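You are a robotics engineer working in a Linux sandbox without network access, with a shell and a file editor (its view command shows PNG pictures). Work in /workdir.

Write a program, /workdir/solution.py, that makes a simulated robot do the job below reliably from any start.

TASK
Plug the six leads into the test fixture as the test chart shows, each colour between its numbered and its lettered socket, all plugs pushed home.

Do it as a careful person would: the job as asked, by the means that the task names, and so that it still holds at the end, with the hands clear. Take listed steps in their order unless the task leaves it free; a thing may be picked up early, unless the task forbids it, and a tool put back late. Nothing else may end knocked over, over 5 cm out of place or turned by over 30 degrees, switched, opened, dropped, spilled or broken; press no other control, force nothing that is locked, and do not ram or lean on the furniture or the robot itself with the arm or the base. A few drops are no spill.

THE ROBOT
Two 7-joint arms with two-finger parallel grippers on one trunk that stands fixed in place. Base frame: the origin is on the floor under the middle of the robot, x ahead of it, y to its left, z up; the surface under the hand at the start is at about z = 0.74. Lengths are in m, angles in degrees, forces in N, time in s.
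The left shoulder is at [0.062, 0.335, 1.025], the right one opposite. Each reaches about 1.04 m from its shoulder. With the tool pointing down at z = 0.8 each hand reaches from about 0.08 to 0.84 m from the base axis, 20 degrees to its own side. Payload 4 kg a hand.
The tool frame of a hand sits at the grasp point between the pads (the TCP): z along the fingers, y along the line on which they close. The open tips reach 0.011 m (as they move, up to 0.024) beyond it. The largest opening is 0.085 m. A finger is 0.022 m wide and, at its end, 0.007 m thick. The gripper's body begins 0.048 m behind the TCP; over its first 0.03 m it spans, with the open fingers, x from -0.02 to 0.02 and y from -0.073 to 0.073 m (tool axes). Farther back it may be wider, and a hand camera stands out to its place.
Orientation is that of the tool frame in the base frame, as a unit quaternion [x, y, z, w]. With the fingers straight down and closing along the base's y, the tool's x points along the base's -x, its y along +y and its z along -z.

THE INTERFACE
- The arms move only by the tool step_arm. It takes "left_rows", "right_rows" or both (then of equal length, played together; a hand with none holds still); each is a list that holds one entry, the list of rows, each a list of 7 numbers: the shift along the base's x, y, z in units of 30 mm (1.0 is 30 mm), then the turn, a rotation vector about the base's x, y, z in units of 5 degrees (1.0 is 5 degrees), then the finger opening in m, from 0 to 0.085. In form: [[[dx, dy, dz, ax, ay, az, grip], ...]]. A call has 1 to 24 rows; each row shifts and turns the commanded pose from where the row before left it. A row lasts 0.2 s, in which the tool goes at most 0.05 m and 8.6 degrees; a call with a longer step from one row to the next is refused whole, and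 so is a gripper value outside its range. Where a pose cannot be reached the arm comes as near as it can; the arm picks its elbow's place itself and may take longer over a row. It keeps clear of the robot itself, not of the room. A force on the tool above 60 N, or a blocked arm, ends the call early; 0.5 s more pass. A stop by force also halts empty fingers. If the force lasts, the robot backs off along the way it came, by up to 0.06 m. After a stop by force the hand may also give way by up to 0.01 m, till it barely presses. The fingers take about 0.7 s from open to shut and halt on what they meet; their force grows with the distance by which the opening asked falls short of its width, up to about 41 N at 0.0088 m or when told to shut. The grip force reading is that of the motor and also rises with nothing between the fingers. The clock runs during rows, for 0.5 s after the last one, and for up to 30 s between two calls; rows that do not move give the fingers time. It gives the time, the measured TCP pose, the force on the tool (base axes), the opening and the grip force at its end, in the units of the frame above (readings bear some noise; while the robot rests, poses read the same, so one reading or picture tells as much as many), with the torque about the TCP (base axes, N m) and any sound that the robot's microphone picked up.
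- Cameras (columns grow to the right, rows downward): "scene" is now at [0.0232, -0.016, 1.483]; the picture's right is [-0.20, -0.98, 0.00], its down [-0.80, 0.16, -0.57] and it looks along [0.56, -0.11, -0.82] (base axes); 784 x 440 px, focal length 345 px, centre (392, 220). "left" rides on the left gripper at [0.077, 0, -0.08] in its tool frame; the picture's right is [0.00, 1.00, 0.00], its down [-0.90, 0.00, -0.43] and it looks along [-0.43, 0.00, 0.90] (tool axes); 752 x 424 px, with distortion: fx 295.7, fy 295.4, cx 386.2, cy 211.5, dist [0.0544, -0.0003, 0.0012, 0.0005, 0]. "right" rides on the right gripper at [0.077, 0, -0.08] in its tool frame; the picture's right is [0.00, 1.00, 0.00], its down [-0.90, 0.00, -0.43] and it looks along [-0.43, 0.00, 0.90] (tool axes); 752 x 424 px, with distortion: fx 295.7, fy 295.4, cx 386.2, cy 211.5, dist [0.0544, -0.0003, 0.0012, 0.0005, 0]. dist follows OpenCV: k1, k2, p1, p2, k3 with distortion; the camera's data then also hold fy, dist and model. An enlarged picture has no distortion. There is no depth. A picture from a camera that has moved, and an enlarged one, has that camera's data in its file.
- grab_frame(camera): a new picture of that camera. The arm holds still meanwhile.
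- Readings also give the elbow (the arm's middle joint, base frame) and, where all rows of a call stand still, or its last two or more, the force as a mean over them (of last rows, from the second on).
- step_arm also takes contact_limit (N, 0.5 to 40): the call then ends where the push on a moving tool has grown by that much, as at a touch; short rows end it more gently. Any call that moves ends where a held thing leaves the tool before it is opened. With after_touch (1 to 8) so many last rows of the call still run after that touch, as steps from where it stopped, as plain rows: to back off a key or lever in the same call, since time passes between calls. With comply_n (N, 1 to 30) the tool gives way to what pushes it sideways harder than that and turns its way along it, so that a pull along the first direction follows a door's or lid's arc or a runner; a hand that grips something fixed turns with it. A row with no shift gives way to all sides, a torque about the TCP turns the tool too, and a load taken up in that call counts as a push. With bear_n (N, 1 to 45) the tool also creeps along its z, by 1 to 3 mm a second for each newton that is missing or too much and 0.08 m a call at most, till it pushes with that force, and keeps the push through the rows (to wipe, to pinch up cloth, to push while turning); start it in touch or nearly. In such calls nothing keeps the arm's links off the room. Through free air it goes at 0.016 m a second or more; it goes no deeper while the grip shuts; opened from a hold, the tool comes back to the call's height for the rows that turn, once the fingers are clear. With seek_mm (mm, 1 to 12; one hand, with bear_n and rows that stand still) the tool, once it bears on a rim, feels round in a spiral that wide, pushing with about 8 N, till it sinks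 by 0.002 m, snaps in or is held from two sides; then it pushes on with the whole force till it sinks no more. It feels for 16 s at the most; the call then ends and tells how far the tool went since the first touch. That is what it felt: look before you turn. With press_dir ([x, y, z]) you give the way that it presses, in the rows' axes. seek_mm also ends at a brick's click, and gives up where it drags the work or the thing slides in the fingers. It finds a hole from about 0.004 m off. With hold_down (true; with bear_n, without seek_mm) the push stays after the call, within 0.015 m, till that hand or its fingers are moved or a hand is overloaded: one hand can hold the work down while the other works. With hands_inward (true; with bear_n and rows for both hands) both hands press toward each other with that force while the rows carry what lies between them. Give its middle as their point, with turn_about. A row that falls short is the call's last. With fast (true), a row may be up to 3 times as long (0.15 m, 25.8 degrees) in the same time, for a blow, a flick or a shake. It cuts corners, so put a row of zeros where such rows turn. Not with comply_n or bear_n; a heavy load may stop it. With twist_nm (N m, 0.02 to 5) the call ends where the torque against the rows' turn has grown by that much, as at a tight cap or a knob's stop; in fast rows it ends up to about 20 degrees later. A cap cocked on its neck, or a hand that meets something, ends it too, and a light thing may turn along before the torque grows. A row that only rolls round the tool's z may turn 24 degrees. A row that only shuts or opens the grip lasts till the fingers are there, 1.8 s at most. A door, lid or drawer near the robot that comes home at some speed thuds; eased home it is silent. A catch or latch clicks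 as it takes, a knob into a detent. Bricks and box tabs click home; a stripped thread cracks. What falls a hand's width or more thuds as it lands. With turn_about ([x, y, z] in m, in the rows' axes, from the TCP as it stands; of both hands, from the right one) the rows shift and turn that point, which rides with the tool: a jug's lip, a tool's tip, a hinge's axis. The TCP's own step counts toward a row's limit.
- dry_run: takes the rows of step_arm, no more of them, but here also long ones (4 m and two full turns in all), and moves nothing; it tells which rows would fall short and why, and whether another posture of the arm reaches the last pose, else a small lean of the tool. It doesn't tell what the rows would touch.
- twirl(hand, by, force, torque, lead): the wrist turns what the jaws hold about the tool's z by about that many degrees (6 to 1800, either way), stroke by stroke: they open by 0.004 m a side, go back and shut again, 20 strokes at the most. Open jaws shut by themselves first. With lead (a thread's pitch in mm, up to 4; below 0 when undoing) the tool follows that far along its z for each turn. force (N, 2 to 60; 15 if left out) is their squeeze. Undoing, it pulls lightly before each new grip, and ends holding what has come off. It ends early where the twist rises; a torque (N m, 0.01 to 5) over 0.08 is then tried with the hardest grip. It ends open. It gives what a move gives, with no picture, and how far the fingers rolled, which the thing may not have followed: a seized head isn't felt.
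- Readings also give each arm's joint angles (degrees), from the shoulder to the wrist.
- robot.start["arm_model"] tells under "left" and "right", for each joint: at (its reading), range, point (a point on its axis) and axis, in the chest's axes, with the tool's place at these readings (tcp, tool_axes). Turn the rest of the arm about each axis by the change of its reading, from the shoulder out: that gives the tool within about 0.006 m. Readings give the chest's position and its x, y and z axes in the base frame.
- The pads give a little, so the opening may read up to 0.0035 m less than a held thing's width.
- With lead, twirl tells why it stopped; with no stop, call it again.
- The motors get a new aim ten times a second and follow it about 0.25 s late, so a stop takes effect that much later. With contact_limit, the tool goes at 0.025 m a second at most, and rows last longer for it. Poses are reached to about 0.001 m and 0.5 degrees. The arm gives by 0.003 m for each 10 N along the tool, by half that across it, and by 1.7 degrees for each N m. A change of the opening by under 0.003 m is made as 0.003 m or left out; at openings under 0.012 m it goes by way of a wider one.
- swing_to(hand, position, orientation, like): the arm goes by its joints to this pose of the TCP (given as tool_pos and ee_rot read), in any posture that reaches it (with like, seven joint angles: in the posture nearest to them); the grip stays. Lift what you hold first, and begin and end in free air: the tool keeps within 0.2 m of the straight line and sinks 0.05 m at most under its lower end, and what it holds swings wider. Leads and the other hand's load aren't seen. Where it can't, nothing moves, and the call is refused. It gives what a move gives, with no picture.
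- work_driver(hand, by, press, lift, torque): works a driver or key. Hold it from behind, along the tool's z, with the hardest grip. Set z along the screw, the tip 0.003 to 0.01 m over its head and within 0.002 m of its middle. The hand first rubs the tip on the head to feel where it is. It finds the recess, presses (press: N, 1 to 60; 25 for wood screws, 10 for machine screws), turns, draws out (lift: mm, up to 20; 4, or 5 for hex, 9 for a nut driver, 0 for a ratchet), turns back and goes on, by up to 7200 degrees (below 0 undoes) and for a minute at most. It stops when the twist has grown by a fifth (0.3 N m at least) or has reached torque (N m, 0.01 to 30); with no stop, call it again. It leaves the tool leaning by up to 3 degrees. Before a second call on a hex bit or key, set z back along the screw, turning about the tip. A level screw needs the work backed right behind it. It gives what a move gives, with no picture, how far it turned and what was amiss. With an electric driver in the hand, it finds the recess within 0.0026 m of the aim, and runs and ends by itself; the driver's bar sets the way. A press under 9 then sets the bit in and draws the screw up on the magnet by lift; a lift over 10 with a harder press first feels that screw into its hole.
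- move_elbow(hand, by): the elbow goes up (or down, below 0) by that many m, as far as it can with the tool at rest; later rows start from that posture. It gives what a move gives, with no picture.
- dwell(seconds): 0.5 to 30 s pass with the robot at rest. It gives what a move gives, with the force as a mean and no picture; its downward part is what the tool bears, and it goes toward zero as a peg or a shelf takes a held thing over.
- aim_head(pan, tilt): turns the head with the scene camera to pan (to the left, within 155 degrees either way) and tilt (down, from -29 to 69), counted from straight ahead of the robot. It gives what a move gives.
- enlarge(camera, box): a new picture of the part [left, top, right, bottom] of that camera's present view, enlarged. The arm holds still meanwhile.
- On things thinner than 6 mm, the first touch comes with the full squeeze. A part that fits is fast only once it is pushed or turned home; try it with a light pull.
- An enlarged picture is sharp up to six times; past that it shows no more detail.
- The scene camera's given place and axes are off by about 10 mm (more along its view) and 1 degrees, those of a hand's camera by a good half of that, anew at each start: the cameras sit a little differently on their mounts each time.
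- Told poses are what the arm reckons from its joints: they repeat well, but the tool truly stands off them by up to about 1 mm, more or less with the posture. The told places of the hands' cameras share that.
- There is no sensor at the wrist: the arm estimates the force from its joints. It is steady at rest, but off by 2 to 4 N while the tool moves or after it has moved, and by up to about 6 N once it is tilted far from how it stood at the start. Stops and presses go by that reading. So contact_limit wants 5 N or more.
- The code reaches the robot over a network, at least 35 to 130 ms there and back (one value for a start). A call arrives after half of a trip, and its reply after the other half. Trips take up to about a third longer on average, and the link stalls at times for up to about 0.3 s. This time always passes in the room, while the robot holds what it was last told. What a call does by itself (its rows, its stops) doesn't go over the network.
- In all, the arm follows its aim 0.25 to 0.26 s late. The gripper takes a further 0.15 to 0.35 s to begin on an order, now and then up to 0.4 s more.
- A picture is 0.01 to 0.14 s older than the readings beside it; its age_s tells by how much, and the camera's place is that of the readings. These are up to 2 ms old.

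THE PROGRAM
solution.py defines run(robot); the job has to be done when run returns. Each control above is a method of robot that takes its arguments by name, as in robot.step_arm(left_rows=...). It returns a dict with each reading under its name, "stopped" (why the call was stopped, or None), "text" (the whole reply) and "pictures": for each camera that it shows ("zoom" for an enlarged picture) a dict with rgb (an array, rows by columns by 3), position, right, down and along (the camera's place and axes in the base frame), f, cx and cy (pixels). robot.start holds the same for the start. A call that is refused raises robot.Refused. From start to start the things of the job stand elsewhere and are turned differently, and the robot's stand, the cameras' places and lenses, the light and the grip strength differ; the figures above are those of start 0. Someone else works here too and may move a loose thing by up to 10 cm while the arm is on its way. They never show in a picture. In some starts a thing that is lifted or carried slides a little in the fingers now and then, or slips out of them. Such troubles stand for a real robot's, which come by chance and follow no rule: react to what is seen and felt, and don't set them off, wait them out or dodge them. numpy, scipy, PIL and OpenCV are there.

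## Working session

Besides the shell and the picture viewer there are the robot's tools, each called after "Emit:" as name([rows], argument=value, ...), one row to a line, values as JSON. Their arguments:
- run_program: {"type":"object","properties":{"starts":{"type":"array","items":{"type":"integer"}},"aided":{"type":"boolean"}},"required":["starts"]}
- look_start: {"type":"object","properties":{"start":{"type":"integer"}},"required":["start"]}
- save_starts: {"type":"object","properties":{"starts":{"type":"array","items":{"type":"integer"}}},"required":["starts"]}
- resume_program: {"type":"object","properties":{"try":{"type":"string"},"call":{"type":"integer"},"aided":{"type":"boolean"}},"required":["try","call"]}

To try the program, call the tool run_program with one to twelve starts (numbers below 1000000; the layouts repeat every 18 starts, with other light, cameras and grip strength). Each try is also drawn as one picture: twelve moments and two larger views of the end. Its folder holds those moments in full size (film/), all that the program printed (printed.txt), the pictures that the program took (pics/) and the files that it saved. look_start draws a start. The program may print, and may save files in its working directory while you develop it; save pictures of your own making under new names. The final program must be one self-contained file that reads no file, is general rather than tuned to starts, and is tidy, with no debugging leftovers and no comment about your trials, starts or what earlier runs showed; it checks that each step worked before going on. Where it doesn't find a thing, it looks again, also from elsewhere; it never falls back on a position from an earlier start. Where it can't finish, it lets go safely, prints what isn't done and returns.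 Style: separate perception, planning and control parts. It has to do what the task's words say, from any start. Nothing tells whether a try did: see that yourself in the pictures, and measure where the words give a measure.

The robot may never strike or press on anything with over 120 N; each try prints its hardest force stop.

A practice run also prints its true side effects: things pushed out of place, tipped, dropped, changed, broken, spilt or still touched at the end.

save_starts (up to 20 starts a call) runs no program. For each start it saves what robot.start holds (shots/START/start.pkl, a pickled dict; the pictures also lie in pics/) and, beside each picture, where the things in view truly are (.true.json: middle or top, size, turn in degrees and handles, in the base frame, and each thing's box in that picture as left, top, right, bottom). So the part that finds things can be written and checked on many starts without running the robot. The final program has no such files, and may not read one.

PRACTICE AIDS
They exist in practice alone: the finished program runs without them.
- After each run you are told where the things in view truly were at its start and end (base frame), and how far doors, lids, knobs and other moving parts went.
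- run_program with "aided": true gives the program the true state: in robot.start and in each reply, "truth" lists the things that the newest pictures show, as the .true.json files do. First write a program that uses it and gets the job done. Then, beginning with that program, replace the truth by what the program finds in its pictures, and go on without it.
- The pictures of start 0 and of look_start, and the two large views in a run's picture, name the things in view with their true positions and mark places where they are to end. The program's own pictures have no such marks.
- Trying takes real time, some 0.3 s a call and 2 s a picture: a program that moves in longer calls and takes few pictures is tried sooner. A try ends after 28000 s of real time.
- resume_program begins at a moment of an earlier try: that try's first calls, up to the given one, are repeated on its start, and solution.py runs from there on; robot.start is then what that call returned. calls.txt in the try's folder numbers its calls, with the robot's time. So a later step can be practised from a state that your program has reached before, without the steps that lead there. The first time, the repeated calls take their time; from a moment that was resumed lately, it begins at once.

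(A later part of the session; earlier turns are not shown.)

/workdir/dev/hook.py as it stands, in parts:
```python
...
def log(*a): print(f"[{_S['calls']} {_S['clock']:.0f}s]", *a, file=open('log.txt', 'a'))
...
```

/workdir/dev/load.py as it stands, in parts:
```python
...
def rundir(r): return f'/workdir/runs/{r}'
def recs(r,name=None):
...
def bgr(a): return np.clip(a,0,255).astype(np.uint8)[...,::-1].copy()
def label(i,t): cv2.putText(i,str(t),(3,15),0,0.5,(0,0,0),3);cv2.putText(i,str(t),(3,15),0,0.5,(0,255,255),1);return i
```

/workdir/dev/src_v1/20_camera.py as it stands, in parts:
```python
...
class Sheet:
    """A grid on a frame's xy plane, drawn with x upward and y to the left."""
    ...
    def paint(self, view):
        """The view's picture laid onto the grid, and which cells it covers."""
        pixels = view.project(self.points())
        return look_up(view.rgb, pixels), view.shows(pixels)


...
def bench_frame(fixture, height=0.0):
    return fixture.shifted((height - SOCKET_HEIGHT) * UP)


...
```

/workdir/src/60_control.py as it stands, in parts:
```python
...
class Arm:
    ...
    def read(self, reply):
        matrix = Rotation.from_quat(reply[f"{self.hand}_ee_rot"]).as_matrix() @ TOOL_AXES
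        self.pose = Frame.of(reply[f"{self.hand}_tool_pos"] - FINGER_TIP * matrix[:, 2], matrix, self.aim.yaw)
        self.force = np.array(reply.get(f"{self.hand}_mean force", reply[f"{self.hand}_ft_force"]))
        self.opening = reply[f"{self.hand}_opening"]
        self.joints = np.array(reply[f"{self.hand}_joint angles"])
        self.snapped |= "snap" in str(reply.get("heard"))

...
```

Emit:
run_program(starts=[1,2,5,6,7,8,9,10,11,12,14,15], aided=true)

```text
start 1: the program ran to its end; ended at 1202 s after 895 calls; force stops 2, the hardest at 80 N; side effects: none; picture: runs/009_start1/film.png
truly, at the start (base frame, m): red test lead middle [0.412, 0.348, 0.743]; red two-pin plug middle [0.565, 0.318, 0.746], turned -112.0 degrees; red barrel plug middle [0.541, 0.263, 0.746], turned -112.0 degrees; white test lead middle [0.396, 0.157, 0.743]; white two-pin plug middle [0.547, 0.196, 0.746], turned -86.0 degrees; white barrel plug middle [0.549, 0.136, 0.746], turned -86.0 degrees; orange test lead middle [0.426, 0.012, 0.743]; orange two-pin plug middle [0.576, 0.053, 0.746], turned -86.0 degrees; orange barrel plug middle [0.58, -0.007, 0.746], turned -86.0 degrees; yellow test lead middle [0.432, -0.102, 0.743]; yellow two-pin plug middle [0.576, -0.046, 0.746], turned -80.0 degrees; yellow barrel plug middle [0.587, -0.105, 0.746], turned -82.0 degrees; black test lead middle [0.417, -0.164, 0.743]; black two-pin plug middle [0.571, -0.174, 0.746], turned -100.0 degrees; black barrel plug middle [0.557, -0.233, 0.746], turned -109.0 degrees; blue test lead middle [0.454, -0.249, 0.744]
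truly, at the end (base frame, m): red test lead middle [0.542, -0.044, 0.766]; red two-pin plug middle [0.664, 0.12, 0.79], turned -90.0 degrees; red barrel plug middle [0.663, -0.229, 0.789], turned -92.0 degrees; white test lead middle [0.54, 0.053, 0.76]; white two-pin plug middle [0.664, 0.165, 0.79], turned -90.0 degrees; white barrel plug middle [0.663, -0.095, 0.79], turned -91.0 degrees; orange test lead middle [0.528, -0.044, 0.761]; orange two-pin plug middle [0.664, 0.03, 0.79], turned -90.0 degrees; orange barrel plug middle [0.657, -0.16, 0.747], turned -56.0 degrees; yellow test lead middle [0.533, 0.029, 0.758]; yellow two-pin plug middle [0.537, 0.211, 0.751], turned -44.0 degrees; yellow barrel plug middle [0.663, -0.05, 0.79], turned -89.0 degrees; black test lead middle [0.503, -0.121, 0.756]; black two-pin plug middle [0.552, 0.097, 0.75], turned -67.0 degrees; black barrel plug middle [0.663, -0.275, 0.79], turned -91.0 degrees; blue test lead middle [0.55, 0.047, 0.765]
black two-pin plug: the fingers came down on something
black two-pin plug: the left hand did not get where it was sent
orange barrel plug: there is no way to take it
orange barrel plug: there is no way to take it
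black two-pin plug: the fingers shut to 13.1 mm
black two-pin plug: it was not seen from close by
yellow two-pin plug: the fingers shut to 22.7 mm
yellow two-pin plug: the fingers shut to 22.7 mm
yellow two-pin plug: the fingers shut to 22.7 mm
yellow two-pin plug: the fingers shut to 22.4 mm
yellow two-pin plug: the fingers shut to 22.7 mm
yellow two-pin plug: the fingers shut to 22.4 mm
black two-pin plug: it was not seen from close by
yellow two-pin plug: the fingers shut to 22.4 mm
black two-pin plug: it was not seen from close by
black two-pin plug: it was not seen from close by
Not plugged in: orange barrel, yellow two-pin, black two-pin

start 2: the program ran to its end; ended at 653 s after 508 calls; force stops 0; side effects: none; picture: runs/009_start2/film.png
truly, at the start (base frame, m): red test lead middle [0.351, 0.268, 0.743]; red two-pin plug middle [0.482, 0.351, 0.746], turned -67.0 degrees; red barrel plug middle [0.504, 0.295, 0.746], turned -67.0 degrees; white test lead middle [0.427, 0.189, 0.743]; white two-pin plug middle [0.578, 0.23, 0.746], turned -87.0 degrees; white barrel plug middle [0.579, 0.17, 0.746], turned -87.0 degrees; orange test lead middle [0.382, 0.075, 0.743]; orange two-pin plug middle [0.535, 0.104, 0.746], turned -90.0 degrees; orange barrel plug middle [0.534, 0.044, 0.746], turned -90.0 degrees; yellow test lead middle [0.41, -0.017, 0.743]; yellow two-pin plug middle [0.565, -0.006, 0.746], turned -97.0 degrees; yellow barrel plug middle [0.557, -0.066, 0.746], turned -97.0 degrees; black test lead middle [0.339, -0.152, 0.743]; black two-pin plug middle [0.489, -0.113, 0.746], turned -86.0 degrees; black barrel plug middle [0.492, -0.173, 0.746], turned -86.0 degrees; blue test lead middle [0.427, -0.215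, 0.743]
truly, at the end (base frame, m): red test lead middle [0.493, -0.003, 0.762]; red two-pin plug middle [0.614, 0.17, 0.79], turned -90.0 degrees; red barrel plug middle [0.612, -0.18, 0.79], turned -91.0 degrees; white test lead middle [0.479, 0.075, 0.759]; white two-pin plug middle [0.614, 0.215, 0.79], turned -89.0 degrees; white barrel plug middle [0.613, -0.045, 0.789], turned -90.0 degrees; orange test lead middle [0.504, -0.014, 0.76]; orange two-pin plug middle [0.612, 0.079, 0.79], turned -87.0 degrees; orange barrel plug middle [0.613, -0.135, 0.79], turned -91.0 degrees; yellow test lead middle [0.524, 0.074, 0.764]; yellow two-pin plug middle [0.614, 0.305, 0.789], turned -90.0 degrees; yellow barrel plug middle [0.604, -0.098, 0.747], turned 102.0 degrees; black test lead middle [0.553, -0.02, 0.777]; black two-pin plug middle [0.614, 0.125, 0.79], turned -90.0 degrees; black barrel plug middle [0.612, -0.224, 0.79], turned -94.0 degrees; blue test lead middle [0.494, 0.078, 0.763]
Not plugged in: yellow barrel

start 5: the program ran to its end; ended at 849 s after 623 calls; force stops 0; side effects: none; picture: runs/009_start5/film.png
truly, at the start (base frame, m): red test lead middle [0.475, 0.394, 0.743]; red two-pin plug middle [0.626, 0.36, 0.746], turned -114.0 degrees; red barrel plug middle [0.601, 0.305, 0.746], turned -114.0 degrees; white test lead middle [0.476, 0.205, 0.743]; white two-pin plug middle [0.63, 0.18, 0.746], turned -111.0 degrees; white barrel plug middle [0.608, 0.124, 0.746], turned -111.0 degrees; orange test lead middle [0.455, 0.048, 0.743]; orange two-pin plug middle [0.609, 0.067, 0.746], turned -94.0 degrees; orange barrel plug middle [0.604, 0.007, 0.746], turned -94.0 degrees; yellow test lead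 middle [0.427, -0.038, 0.743]; yellow two-pin plug middle [0.582, -0.045, 0.746], turned -104.0 degrees; yellow barrel plug middle [0.567, -0.103, 0.746], turned -104.0 degrees; black test lead middle [0.326, -0.088, 0.739]; black two-pin plug middle [0.491, -0.064, 0.747], turned -85.0 degrees; black barrel plug middle [0.458, -0.089, 0.746], turned -72.0 degrees; blue test lead middle [0.466, -0.201, 0.743]
truly, at the end (base frame, m): red test lead middle [0.549, -0.032, 0.762]; red two-pin plug middle [0.664, 0.12, 0.79], turned -90.0 degrees; red barrel plug middle [0.662, -0.229, 0.789], turned -92.0 degrees; white test lead middle [0.529, 0.025, 0.758]; white two-pin plug middle [0.664, 0.165, 0.79], turned -90.0 degrees; white barrel plug middle [0.663, -0.095, 0.79], turned -90.0 degrees; orange test lead middle [0.533, -0.019, 0.758]; orange two-pin plug middle [0.635, 0.056, 0.75], turned -130.0 degrees; orange barrel plug middle [0.663, -0.185, 0.79], turned -91.0 degrees; yellow test lead middle [0.549, 0.077, 0.766]; yellow two-pin plug middle [0.664, 0.255, 0.79], turned -90.0 degrees; yellow barrel plug middle [0.663, -0.05, 0.79], turned -91.0 degrees; black test lead middle [0.543, -0.102, 0.765]; black two-pin plug middle [0.664, 0.074, 0.79], turned -89.0 degrees; black barrel plug middle [0.663, -0.275, 0.79], turned -91.0 degrees; blue test lead middle [0.544, 0.029, 0.762]
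yellow barrel plug: the fingers shut to 0.0 mm
Not plugged in: orange two-pin

start 6: the program ran to its end; ended at 1010 s after 737 calls; force stops 2, the hardest at 83 N; side effects: none; picture: runs/009_start6/film.png
truly, at the start (base frame, m): red test lead middle [0.398, 0.253, 0.743]; red two-pin plug middle [0.553, 0.267, 0.746], turned -96.0 degrees; red barrel plug middle [0.546, 0.208, 0.746], turned -96.0 degrees; white test lead middle [0.406, 0.081, 0.743]; white two-pin plug middle [0.554, 0.129, 0.746], turned -83.0 degrees; white barrel plug middle [0.56, 0.069, 0.746], turned -83.0 degrees; orange test lead middle [0.361, -0.01, 0.743]; orange two-pin plug middle [0.513, 0.025, 0.746], turned -88.0 degrees; orange barrel plug middle [0.514, -0.035, 0.746], turned -88.0 degrees; yellow test lead middle [0.422, -0.122, 0.743]; yellow two-pin plug middle [0.572, -0.082, 0.746], turned -86.0 degrees; yellow barrel plug middle [0.575, -0.142, 0.746], turned -86.0 degrees; black test lead middle [0.353, -0.268, 0.745]; black two-pin plug middle [0.507, -0.209, 0.746], turned -73.0 degrees; black barrel plug middle [0.495, -0.261, 0.747], turned -72.0 degrees; blue test lead middle [0.364, -0.293, 0.743]
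truly, at the end (base frame, m): red test lead middle [0.496, -0.119, 0.769]; red two-pin plug middle [0.614, 0.069, 0.79], turned -87.0 degrees; red barrel plug middle [0.612, -0.28, 0.79], turned -91.0 degrees; white test lead middle [0.494, 0.007, 0.769]; white two-pin plug middle [0.614, 0.115, 0.79], turned -90.0 degrees; white barrel plug middle [0.613, -0.145, 0.79], turned -92.0 degrees; orange test lead middle [0.476, -0.109, 0.763]; orange two-pin plug middle [0.613, -0.02, 0.79], turned -92.0 degrees; orange barrel plug middle [0.613, -0.235, 0.79], turned -90.0 degrees; yellow test lead middle [0.483, 0.064, 0.764]; yellow two-pin plug middle [0.613, 0.205, 0.79], turned -89.0 degrees; yellow barrel plug middle [0.613, -0.099, 0.79], turned -93.0 degrees; black test lead middle [0.493, -0.143, 0.762]; black two-pin plug middle [0.614, 0.025, 0.79], turned -89.0 degrees; black barrel plug middle [0.613, -0.325, 0.79], turned -91.0 degrees; blue test lead middle [0.494, -0.016, 0.767]
All twelve plugs are home.

start 7: the program ran to its end; ended at 1653 s after 1291 calls; force stops 1, the hardest at 60 N; side effects: none; picture: runs/009_start7/film.png
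truly, at the start (base frame, m): red test lead middle [0.456, 0.296, 0.743]; red two-pin plug middle [0.611, 0.29, 0.746], turned -104.0 degrees; red barrel plug middle [0.596, 0.231, 0.746], turned -104.0 degrees; white test lead middle [0.493, 0.118, 0.743]; white two-pin plug middle [0.633, 0.188, 0.746], turned -76.0 degrees; white barrel plug middle [0.647, 0.131, 0.746], turned -76.0 degrees; orange test lead middle [0.519, 0.093, 0.745]; orange two-pin plug middle [0.684, 0.075, 0.746], turned -103.0 degrees; orange barrel plug middle [0.643, 0.023, 0.746], turned -100.0 degrees; yellow test lead middle [0.525, -0.092, 0.743]; yellow two-pin plug middle [0.667, -0.046, 0.746], turned -74.0 degrees; yellow barrel plug middle [0.683, -0.103, 0.746], turned -74.0 degrees; black test lead middle [0.427, -0.102, 0.742]; black two-pin plug middle [0.58, -0.073, 0.746], turned -90.0 degrees; black barrel plug middle [0.579, -0.133, 0.746], turned -90.0 degrees; blue test lead middle [0.528, -0.246, 0.743]
truly, at the end (base frame, m): red test lead middle [0.592, -0.053, 0.765]; red two-pin plug middle [0.714, 0.12, 0.79], turned -89.0 degrees; red barrel plug middle [0.713, -0.23, 0.79], turned -91.0 degrees; white test lead middle [0.578, 0.041, 0.759]; white two-pin plug middle [0.714, 0.165, 0.79], turned -90.0 degrees; white barrel plug middle [0.712, -0.095, 0.79], turned -91.0 degrees; orange test lead middle [0.583, -0.068, 0.758]; orange two-pin plug middle [0.714, 0.03, 0.79], turned -90.0 degrees; orange barrel plug middle [0.713, -0.184, 0.79], turned -92.0 degrees; yellow test lead middle [0.597, 0.087, 0.755]; yellow two-pin plug middle [0.714, 0.255, 0.79], turned -90.0 degrees; yellow barrel plug middle [0.707, -0.115, 0.747], turned -132.0 degrees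; black test lead middle [0.6, -0.089, 0.766]; black two-pin plug middle [0.714, 0.075, 0.79], turned -89.0 degrees; black barrel plug middle [0.712, -0.274, 0.79], turned -92.0 degrees; blue test lead middle [0.596, 0.02, 0.762]
orange barrel plug: it did not snap home
red barrel plug: it did not snap home
red barrel plug: the fingers shut to 0.0 mm
red barrel plug: it did not snap home
red barrel plug: it did not snap home
yellow barrel plug: the fingers came down on something
yellow barrel plug: the fingers came down on something
yellow barrel plug: the fingers came down on something
black barrel plug: it does not sit in the fingers as it was taken
black barrel plug: it does not sit in the fingers as it was taken
red barrel plug: it did not snap home
red barrel plug: it did not snap home
red barrel plug: it did not snap home
Not plugged in: yellow barrel

start 8: the program ran to its end; ended at 1343 s after 974 calls; force stops 5, the hardest at 78 N; side effects: wj lead black is still touched; picture: runs/009_start8/film.png
truly, at the start (base frame, m): red test lead middle [0.416, 0.25, 0.743]; red two-pin plug middle [0.571, 0.246, 0.746], turned -102.0 degrees; red barrel plug middle [0.557, 0.188, 0.746], turned -102.0 degrees; white test lead middle [0.388, 0.133, 0.743]; white two-pin plug middle [0.543, 0.13, 0.746], turned -102.0 degrees; white barrel plug middle [0.53, 0.072, 0.746], turned -102.0 degrees; orange test lead middle [0.392, -0.093, 0.745]; orange two-pin plug middle [0.525, -0.004, 0.746], turned -67.0 degrees; orange barrel plug middle [0.535, -0.055, 0.746], turned -69.0 degrees; yellow test lead middle [0.377, -0.109, 0.743]; yellow two-pin plug middle [0.535, -0.13, 0.746], turned -105.0 degrees; yellow barrel plug middle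 [0.507, -0.184, 0.746], turned -102.0 degrees; black test lead middle [0.431, -0.28, 0.743]; black two-pin plug middle [0.578, -0.229, 0.746], turned -82.0 degrees; black barrel plug middle [0.586, -0.289, 0.746], turned -82.0 degrees; blue test lead middle [0.399, -0.45, 0.743]
truly, at the end (base frame, m): red test lead middle [0.517, -0.119, 0.763]; red two-pin plug middle [0.614, 0.02, 0.79], turned -90.0 degrees; red barrel plug middle [0.613, -0.329, 0.79], turned -92.0 degrees; white test lead middle [0.488, -0.061, 0.759]; white two-pin plug middle [0.614, 0.065, 0.79], turned -90.0 degrees; white barrel plug middle [0.613, -0.195, 0.789], turned -90.0 degrees; orange test lead middle [0.507, -0.001, 0.758]; orange two-pin plug middle [0.611, -0.007, 0.746], turned -155.0 degrees; orange barrel plug middle [0.531, -0.191, 0.75], turned -140.0 degrees; yellow test lead middle [0.458, -0.016, 0.754]; yellow two-pin plug middle [0.613, 0.155, 0.79], turned -89.0 degrees; yellow barrel plug middle [0.474, -0.203, 0.747], turned -103.0 degrees; black test lead middle [0.391, 0.478, 0.891]; black two-pin plug middle [0.39, 0.544, 0.873], turned 61.0 degrees; black barrel plug middle [0.443, 0.338, 0.747], turned -105.0 degrees; blue test lead middle [0.501, -0.061, 0.765]
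yellow two-pin plug: it slipped in the fingers
yellow two-pin plug: the left hand did not get where it was sent
yellow barrel plug: it did not find the socket
black barrel plug: it does not sit in the fingers as it was taken
black barrel plug: it does not sit in the fingers as it was taken
black barrel plug: it does not sit in the fingers as it was taken
orange barrel plug: it was not seen from close by
orange two-pin plug: the arm cannot follow the way to it
orange barrel plug: it was not seen from close by
yellow two-pin plug: the left hand did not get where it was sent
orange two-pin plug: the fingers came down on something
yellow barrel plug: it has moved
orange two-pin plug: the fingers came down on something
black barrel plug: it was not seen from close by
yellow barrel plug: it was not seen from close by
yellow barrel plug: it was not seen from close by
yellow barrel plug: it was not seen from close by
black barrel plug: it was not seen from close by
orange barrel plug: it was not seen from close by
yellow barrel plug: it was not seen from close by
black barrel plug: it was not seen from close by
orange barrel plug: it was not seen from close by
yellow barrel plug: it was not seen from close by
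orange barrel plug: it was not seen from close by
black barrel plug: it was not seen from close by
orange barrel plug: it was not seen from close by
black barrel plug: it was not seen from close by
orange barrel plug: it was not seen from close by
orange barrel plug: it was not seen from close by
Not plugged in: orange two-pin, orange barrel, yellow barrel, black two-pin, black barrel

start 9: the program ran to its end; ended at 1767 s after 1186 calls; force stops 0; side effects: none; picture: runs/009_start9/film.png
truly, at the start (base frame, m): red test lead middle [0.424, 0.472, 0.743]; red two-pin plug middle [0.576, 0.439, 0.746], turned -113.0 degrees; red barrel plug middle [0.551, 0.384, 0.746], turned -113.0 degrees; white test lead middle [0.418, 0.209, 0.743]; white two-pin plug middle [0.551, 0.289, 0.746], turned -70.0 degrees; white barrel plug middle [0.571, 0.233, 0.746], turned -70.0 degrees; orange test lead middle [0.4, 0.101, 0.743]; orange two-pin plug middle [0.532, 0.183, 0.746], turned -69.0 degrees; orange barrel plug middle [0.552, 0.126, 0.746], turned -69.0 degrees; yellow test lead middle [0.412, -0.05, 0.744]; yellow two-pin plug middle [0.53, 0.046, 0.746], turned -68.0 degrees; yellow barrel plug middle [0.564, -0.004, 0.746], turned -61.0 degrees; black test lead middle [0.368, -0.034, 0.745]; black two-pin plug middle [0.522, -0.081, 0.747], turned -109.0 degrees; black barrel plug middle [0.485, -0.124, 0.747], turned -124.0 degrees; blue test lead middle [0.393, -0.171, 0.743]
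truly, at the end (base frame, m): red test lead middle [0.493, 0.045, 0.763]; red two-pin plug middle [0.613, 0.22, 0.79], turned -89.0 degrees; red barrel plug middle [0.613, -0.13, 0.79], turned -92.0 degrees; white test lead middle [0.484, 0.141, 0.756]; white two-pin plug middle [0.614, 0.265, 0.79], turned -89.0 degrees; white barrel plug middle [0.613, 0.005, 0.789], turned -90.0 degrees; orange test lead middle [0.509, 0.086, 0.76]; orange two-pin plug middle [0.614, 0.13, 0.79], turned -90.0 degrees; orange barrel plug middle [0.613, -0.084, 0.79], turned -90.0 degrees; yellow test lead middle [0.509, 0.163, 0.762]; yellow two-pin plug middle [0.614, 0.355, 0.79], turned -90.0 degrees; yellow barrel plug middle [0.613, 0.05, 0.79], turned -92.0 degrees; black test lead middle [0.44, 0.112, 0.748]; black two-pin plug middle [0.552, 0.078, 0.751], turned 56.0 degrees; black barrel plug middle [0.552, 0.001, 0.747], turned -135.0 degrees; blue test lead middle [0.497, 0.142, 0.763]
orange barrel plug: it slipped in the fingers
red two-pin plug: it was not seen from close by
red two-pin plug: it was not seen from close by
red two-pin plug: it was not seen from close by
orange barrel plug: it was not seen from close by
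red two-pin plug: it was not seen from close by
orange barrel plug: it was not seen from close by
red two-pin plug: it was not seen from close by
yellow barrel plug: it was not seen from close by
black two-pin plug: the fingers came down on something
yellow barrel plug: the fingers came down on something
black barrel plug: the fingers shut to 0.8 mm
black barrel plug: the fingers shut to 0.4 mm
yellow barrel plug: the fingers came down on something
black two-pin plug: it has moved
yellow two-pin plug: it was not seen from close by
yellow two-pin plug: it was not seen from close by
yellow two-pin plug: the left hand did not get where it was sent
blue two-pin plug: it did not snap home
yellow two-pin plug: it has moved
black two-pin plug: it was not seen from close by
black barrel plug: it has moved
black two-pin plug: it was not seen from close by
black two-pin plug: it was not seen from close by
black barrel plug: it was not seen from close by
black two-pin plug: it was not seen from close by
black barrel plug: it was not seen from close by
black barrel plug: it was not seen from close by
Not plugged in: black two-pin, black barrel

start 10: the program ran to its end; ended at 912 s after 670 calls; force stops 0; side effects: none; picture: runs/009_start10/film.png
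truly, at the start (base frame, m): red test lead middle [0.429, 0.326, 0.743]; red two-pin plug middle [0.583, 0.303, 0.746], turned -110.0 degrees; red barrel plug middle [0.562, 0.247, 0.746], turned -110.0 degrees; white test lead middle [0.407, 0.073, 0.743]; white two-pin plug middle [0.557, 0.141, 0.746], turned -76.0 degrees; white barrel plug middle [0.549, 0.087, 0.746], turned -69.0 degrees; orange test lead middle [0.389, 0.033, 0.743]; orange two-pin plug middle [0.543, 0.043, 0.747], turned -94.0 degrees; orange barrel plug middle [0.536, -0.016, 0.746], turned -99.0 degrees; yellow test lead middle [0.432, -0.192, 0.743]; yellow two-pin plug middle [0.538, -0.077, 0.746], turned -53.0 degrees; yellow barrel plug middle [0.57, -0.127, 0.746], turned -56.0 degrees; black test lead middle [0.399, -0.262, 0.744]; black two-pin plug middle [0.552, -0.207, 0.746], turned -76.0 degrees; black barrel plug middle [0.546, -0.264, 0.746], turned -77.0 degrees; blue test lead middle [0.397, -0.381, 0.743]
truly, at the end (base frame, m): red test lead middle [0.493, -0.097, 0.763]; red two-pin plug middle [0.614, 0.069, 0.79], turned -89.0 degrees; red barrel plug middle [0.613, -0.28, 0.79], turned -91.0 degrees; white test lead middle [0.49, -0.034, 0.764]; white two-pin plug middle [0.614, 0.115, 0.79], turned -90.0 degrees; white barrel plug middle [0.613, -0.145, 0.79], turned -89.0 degrees; orange test lead middle [0.49, -0.117, 0.752]; orange two-pin plug middle [0.581, -0.016, 0.747], turned -16.0 degrees; orange barrel plug middle [0.612, -0.235, 0.789], turned -91.0 degrees; yellow test lead middle [0.506, 0.001, 0.764]; yellow two-pin plug middle [0.613, 0.205, 0.79], turned -90.0 degrees; yellow barrel plug middle [0.468, -0.153, 0.751], turned -152.0 degrees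; black test lead middle [0.515, -0.134, 0.763]; black two-pin plug middle [0.614, 0.025, 0.79], turned -90.0 degrees; black barrel plug middle [0.613, -0.325, 0.79], turned -91.0 degrees; blue test lead middle [0.504, -0.035, 0.761]
yellow barrel plug: it was not seen from close by
yellow barrel plug: it was not seen from close by
yellow barrel plug: it was not seen from close by
yellow barrel plug: it was not seen from close by
yellow barrel plug: it was not seen from close by
yellow barrel plug: it was not seen from close by
yellow barrel plug: it was not seen from close by
Not plugged in: orange two-pin, yellow barrel

start 11: the program ran to its end; ended at 929 s after 637 calls; force stops 0; side effects: none; picture: runs/009_start11/film.png
truly, at the start (base frame, m): red test lead middle [0.463, 0.215, 0.743]; red two-pin plug middle [0.615, 0.246, 0.746], turned -90.0 degrees; red barrel plug middle [0.615, 0.186, 0.746], turned -90.0 degrees; white test lead middle [0.417, 0.035, 0.743]; white two-pin plug middle [0.564, 0.086, 0.746], turned -82.0 degrees; white barrel plug middle [0.571, 0.026, 0.746], turned -82.0 degrees; orange test lead middle [0.441, -0.055, 0.743]; orange two-pin plug middle [0.596, -0.041, 0.746], turned -96.0 degrees; orange barrel plug middle [0.589, -0.101, 0.746], turned -96.0 degrees; yellow test lead middle [0.459, -0.184, 0.743]; yellow two-pin plug middle [0.612, -0.158, 0.746], turned -92.0 degrees; yellow barrel plug middle [0.61, -0.218, 0.746], turned -92.0 degrees; black test lead middle [0.377, -0.137, 0.743]; black two-pin plug middle [0.528, -0.175, 0.747], turned -116.0 degrees; black barrel plug middle [0.502, -0.229, 0.747], turned -116.0 degrees; blue test lead middle [0.439, -0.366, 0.743]
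truly, at the end (base frame, m): red test lead middle [0.547, -0.134, 0.764]; red two-pin plug middle [0.664, 0.02, 0.79], turned -90.0 degrees; red barrel plug middle [0.663, -0.329, 0.79], turned -92.0 degrees; white test lead middle [0.529, -0.075, 0.758]; white two-pin plug middle [0.664, 0.065, 0.79], turned -90.0 degrees; white barrel plug middle [0.663, -0.195, 0.79], turned -90.0 degrees; orange test lead middle [0.529, -0.123, 0.758]; orange two-pin plug middle [0.621, -0.053, 0.751], turned -138.0 degrees; orange barrel plug middle [0.663, -0.285, 0.79], turned -92.0 degrees; yellow test lead middle [0.556, -0.041, 0.756]; yellow two-pin plug middle [0.664, 0.155, 0.79], turned -90.0 degrees; yellow barrel plug middle [0.649, -0.25, 0.747], turned -131.0 degrees; black test lead middle [0.571, -0.171, 0.762]; black two-pin plug middle [0.664, -0.025, 0.79], turned 90.0 degrees; black barrel plug middle [0.663, -0.375, 0.79], turned -90.0 degrees; blue test lead middle [0.547, -0.071, 0.76]
orange two-pin plug: the fingers shut to 13.2 mm
yellow barrel plug: it has moved
yellow barrel plug: the left hand did not get where it was sent
Not plugged in: orange two-pin, yellow barrel

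start 12: the program ran to its end; ended at 1486 s after 1081 calls; force stops 0; side effects: none; picture: runs/009_start12/film.png
truly, at the start (base frame, m): red test lead middle [0.479, 0.257, 0.744]; red two-pin plug middle [0.594, 0.363, 0.746], turned -61.0 degrees; red barrel plug middle [0.622, 0.312, 0.746], turned -61.0 degrees; white test lead middle [0.459, 0.238, 0.744]; white two-pin plug middle [0.611, 0.234, 0.747], turned -107.0 degrees; white barrel plug middle [0.604, 0.175, 0.746], turned -103.0 degrees; orange test lead middle [0.442, -0.017, 0.743]; orange two-pin plug middle [0.578, 0.058, 0.746], turned -72.0 degrees; orange barrel plug middle [0.596, 0.001, 0.746], turned -72.0 degrees; yellow test lead middle [0.454, -0.116, 0.743]; yellow two-pin plug middle [0.594, -0.05, 0.746], turned -74.0 degrees; yellow barrel plug middle [0.608, -0.108, 0.746], turned -77.0 degrees; black test lead middle [0.42, -0.162, 0.744]; black two-pin plug middle [0.576, -0.149, 0.747], turned -92.0 degrees; black barrel plug middle [0.567, -0.204, 0.746], turned -100.0 degrees; blue test lead middle [0.409, -0.242, 0.743]
truly, at the end (base frame, m): red test lead middle [0.583, -0.038, 0.776]; red two-pin plug middle [0.664, 0.12, 0.79], turned -89.0 degrees; red barrel plug middle [0.663, -0.23, 0.79], turned -91.0 degrees; white test lead middle [0.535, 0.023, 0.77]; white two-pin plug middle [0.663, 0.165, 0.79], turned -90.0 degrees; white barrel plug middle [0.663, -0.095, 0.79], turned -90.0 degrees; orange test lead middle [0.537, -0.066, 0.759]; orange two-pin plug middle [0.664, 0.03, 0.79], turned -90.0 degrees; orange barrel plug middle [0.662, -0.185, 0.79], turned -91.0 degrees; yellow test lead middle [0.578, 0.061, 0.771];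 yellow two-pin plug middle [0.664, 0.255, 0.79], turned -90.0 degrees; yellow barrel plug middle [0.663, -0.05, 0.789], turned 87.0 degrees; black test lead middle [0.557, -0.111, 0.758]; black two-pin plug middle [0.584, -0.099, 0.754], turned -157.0 degrees; black barrel plug middle [0.663, -0.275, 0.79], turned -91.0 degrees; blue test lead middle [0.559, 0.004, 0.758]
black barrel plug: it does not sit in the fingers as it was taken
red barrel plug: it did not snap home
red barrel plug: it did not snap home
yellow barrel plug: the fingers came down on something
yellow barrel plug: the fingers came down on something
black barrel plug: it does not sit in the fingers as it was taken
white two-pin plug: it has moved
white barrel plug: it has moved
black two-pin plug: the fingers shut to 0.0 mm
black barrel plug: it does not sit in the fingers as it was taken
black two-pin plug: the fingers shut to 13.1 mm
white two-pin plug: the fingers shut to 0.0 mm
white barrel plug: it has moved
black two-pin plug: the fingers shut to 13.1 mm
black two-pin plug: the fingers shut to 12.8 mm
black two-pin plug: it was not seen from close by
black two-pin plug: it was not seen from close by
black two-pin plug: it was not seen from close by
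black two-pin plug: it was not seen from close by
Not plugged in: black two-pin

start 14: the program ran to its end; ended at 1020 s after 726 calls; force stops 0; side effects: none; picture: runs/009_start14/film.png
truly, at the start (base frame, m): red test lead middle [0.363, 0.294, 0.742]; red two-pin plug middle [0.517, 0.317, 0.746], turned -93.0 degrees; red barrel plug middle [0.513, 0.257, 0.746], turned -93.0 degrees; white test lead middle [0.474, 0.207, 0.743]; white two-pin plug middle [0.629, 0.211, 0.746], turned -100.0 degrees; white barrel plug middle [0.618, 0.152, 0.746], turned -100.0 degrees; orange test lead middle [0.476, 0.068, 0.743]; orange two-pin plug middle [0.631, 0.06, 0.746], turned -104.0 degrees; orange barrel plug middle [0.616, 0.002, 0.746], turned -104.0 degrees; yellow test lead middle [0.441, -0.132, 0.743]; yellow two-pin plug middle [0.581, -0.064, 0.746], turned -76.0 degrees; yellow barrel plug middle [0.596, -0.123, 0.746], turned -76.0 degrees; black test lead middle [0.429, -0.236, 0.743]; black two-pin plug middle [0.569, -0.17, 0.746], turned -73.0 degrees; black barrel plug middle [0.582, -0.226, 0.746], turned -84.0 degrees; blue test lead middle [0.457, -0.293, 0.743]
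truly, at the end (base frame, m): red test lead middle [0.555, -0.046, 0.771]; red two-pin plug middle [0.663, 0.119, 0.79], turned -88.0 degrees; red barrel plug middle [0.663, -0.23, 0.79], turned -91.0 degrees; white test lead middle [0.536, 0.059, 0.759]; white two-pin plug middle [0.664, 0.165, 0.79], turned -90.0 degrees; white barrel plug middle [0.663, -0.095, 0.79], turned -91.0 degrees; orange test lead middle [0.47, 0.071, 0.743]; orange two-pin plug middle [0.624, 0.092, 0.747], turned -87.0 degrees; orange barrel plug middle [0.616, 0.002, 0.747], turned -105.0 degrees; yellow test lead middle [0.534, 0.096, 0.763]; yellow two-pin plug middle [0.664, 0.255, 0.79], turned -90.0 degrees; yellow barrel plug middle [0.663, -0.05, 0.79], turned -90.0 degrees; black test lead middle [0.583, -0.066, 0.778]; black two-pin plug middle [0.663, 0.075, 0.789], turned -91.0 degrees; black barrel plug middle [0.663, -0.275, 0.79], turned -91.0 degrees; blue test lead middle [0.568, 0.01, 0.781]
orange two-pin plug: it slipped in the fingers
orange barrel plug: it was not seen from close by
orange barrel plug: it was not seen from close by
orange two-pin plug: the fingers came down on something
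orange barrel plug: it was not seen from close by
orange two-pin plug: the fingers came down on something
orange barrel plug: it was not seen from close by
orange barrel plug: it was not seen from close by
orange barrel plug: it was not seen from close by
orange two-pin plug: the fingers came down on something
orange barrel plug: it was not seen from close by
orange barrel plug: it was not seen from close by
Not plugged in: orange two-pin, orange barrel

start 15: the program ran to its end; ended at 1348 s after 958 calls; force stops 0; side effects: none; picture: runs/009_start15/film.png
truly, at the start (base frame, m): red test lead middle [0.395, 0.33, 0.743]; red two-pin plug middle [0.54, 0.273, 0.746], turned -122.0 degrees; red barrel plug middle [0.507, 0.223, 0.746], turned -122.0 degrees; white test lead middle [0.424, 0.153, 0.743]; white two-pin plug middle [0.58, 0.157, 0.746], turned -100.0 degrees; white barrel plug middle [0.569, 0.098, 0.746], turned -100.0 degrees; orange test lead middle [0.419, 0.028, 0.743]; orange two-pin plug middle [0.571, 0.056, 0.746], turned -91.0 degrees; orange barrel plug middle [0.57, -0.004, 0.746], turned -91.0 degrees; yellow test lead middle [0.424, -0.156, 0.744]; yellow two-pin plug middle [0.566, -0.092, 0.746], turned -75.0 degrees; yellow barrel plug middle [0.578, -0.149, 0.746], turned -76.0 degrees; black test lead middle [0.386, -0.181, 0.744]; black two-pin plug middle [0.545, -0.209, 0.747], turned -107.0 degrees; black barrel plug middle [0.512, -0.26, 0.746], turned -106.0 degrees; blue test lead middle [0.427, -0.304, 0.743]
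truly, at the end (base frame, m): red test lead middle [0.495, -0.104, 0.768]; red two-pin plug middle [0.613, 0.069, 0.79], turned -88.0 degrees; red barrel plug middle [0.613, -0.28, 0.79], turned -91.0 degrees; white test lead middle [0.478, -0.014, 0.759]; white two-pin plug middle [0.614, 0.115, 0.79], turned -89.0 degrees; white barrel plug middle [0.613, -0.145, 0.79], turned -91.0 degrees; orange test lead middle [0.484, -0.098, 0.757]; orange two-pin plug middle [0.614, -0.02, 0.79], turned -90.0 degrees; orange barrel plug middle [0.613, -0.235, 0.79], turned -91.0 degrees; yellow test lead middle [0.491, 0.017, 0.763]; yellow two-pin plug middle [0.613, 0.204, 0.79], turned -89.0 degrees; yellow barrel plug middle [0.502, -0.04, 0.752], turned 42.0 degrees; black test lead middle [0.497, -0.264, 0.761]; black two-pin plug middle [0.523, -0.39, 0.749], turned -103.0 degrees; black barrel plug middle [0.613, -0.325, 0.79], turned -91.0 degrees; blue test lead middle [0.495, -0.015, 0.765]
blue barrel plug: the fingers came down on something
blue barrel plug: the fingers came down on something
red barrel plug: it did not snap home
yellow barrel plug: it was not seen from close by
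yellow barrel plug: it was not seen from close by
yellow barrel plug: it was not seen from close by
yellow barrel plug: it was not seen from close by
yellow barrel plug: it was not seen from close by
black barrel plug: the fingers came down on something
black two-pin plug: the fingers came down on something
yellow barrel plug: it was not seen from close by
black barrel plug: the fingers came down on something
black two-pin plug: the fingers came down on something
yellow barrel plug: it was not seen from close by
yellow barrel plug: it was not seen from close by
black barrel plug: the fingers came down on something
black barrel plug: it did not find the socket
black two-pin plug: it was not seen from close by
black two-pin plug: it was not seen from close by
black two-pin plug: it was not seen from close by
Not plugged in: yellow barrel, black two-pin
```

```bash
cd /workdir; df -h . | tail -1
cat > dev/surv.py <<'E'
exec(open('/workdir/dev/load.py').read())
# usage: surv.py run first last [cols] [step_mm]
def tops(run,idx=None,step=0.002,yr=0.48):
    turns=[l.split() for l in open(rundir(run)+'/log.txt') if '=====' in l]
    for i,(n,c,o,t) in enumerate(recs(run,'layout')):
        if idx is not None and i not in idx: continue
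        sights,fx=o[0],o[1]
        sh=Sheet(bench_frame(fx,0.004),(-0.39,0.045),(-yr,yr),step/2)
        img=np.zeros(sh.shape+(3,),np.float32)
        for s in sights:
            p,m=sh.paint(s.view); img[m]=p[m]
        img=cv2.resize(bgr(img),None,fx=0.5,fy=0.5,interpolation=cv2.INTER_AREA)
        nx=[w for w in turns if int(w[0][1:])>=c][:1]
        yield label(img,f"{run[9:]}:{i} "+(f"{nx[0][3][0]} {nx[0][4]} {nx[0][5][0]}" if nx else ''))
if __name__=='__main__':
    run=sys.argv[1]; idx=eval(sys.argv[2]); cols=int(sys.argv[3]) if len(sys.argv)>3 else 4; step=float(sys.argv[4])/1000 if len(sys.argv)>4 else 0.002
    ims=list(tops(run,idx,step))
    while len(ims)%cols: ims.append(ims[0]*0)
    cv2.imwrite('/workdir/dev/a.png',np.vstack([np.hstack(ims[i:i+cols]) for i in range(0,len(ims),cols)]))
E
python3 dev/surv.py 009_start2 'range(16)' 4 2
```

```text
/dev/vda        252G  3.6G   78G   5% /
```

View /workdir/dev/a.png

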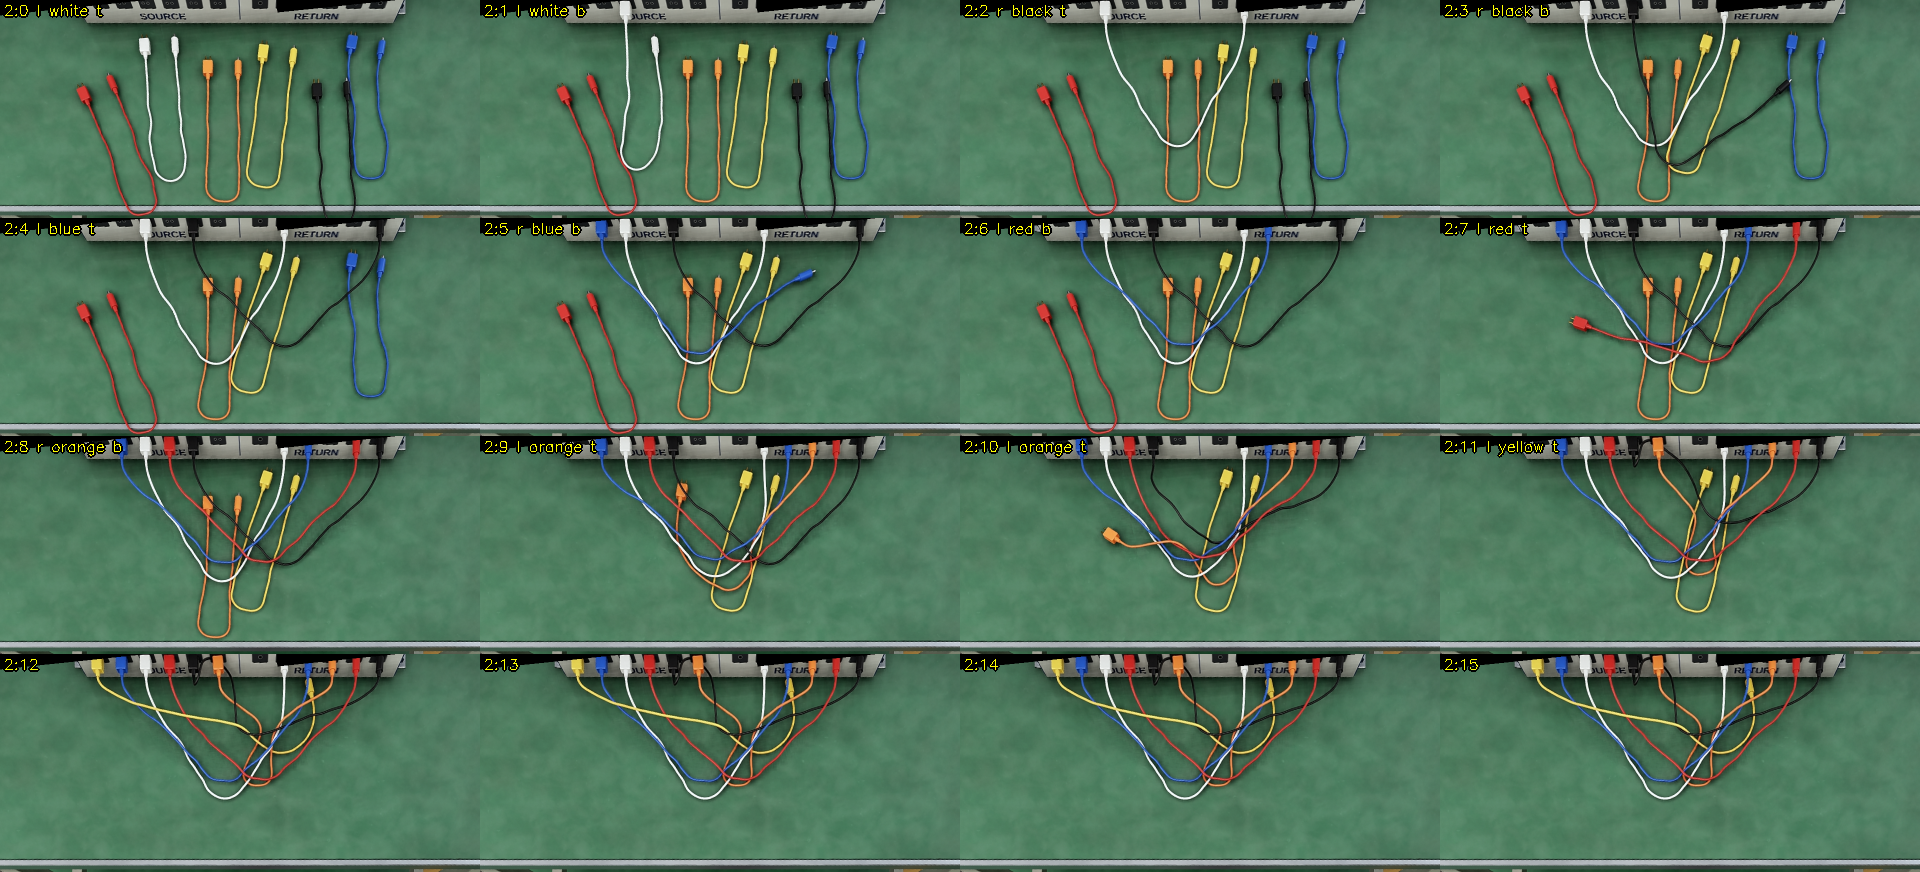

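```bash
cd /workdir; python3 dev/surv.py 009_start1 'range(20)' 4 2; cp dev/a.png dev/m1.png; python3 dev/surv.py 009_start8 'range(20)' 4 2; cp dev/a.png dev/m2.png; python3 dev/surv.py 009_start9 'range(20)' 4 2; cp dev/a.png dev/m3.png
```

```text
(no output)
```

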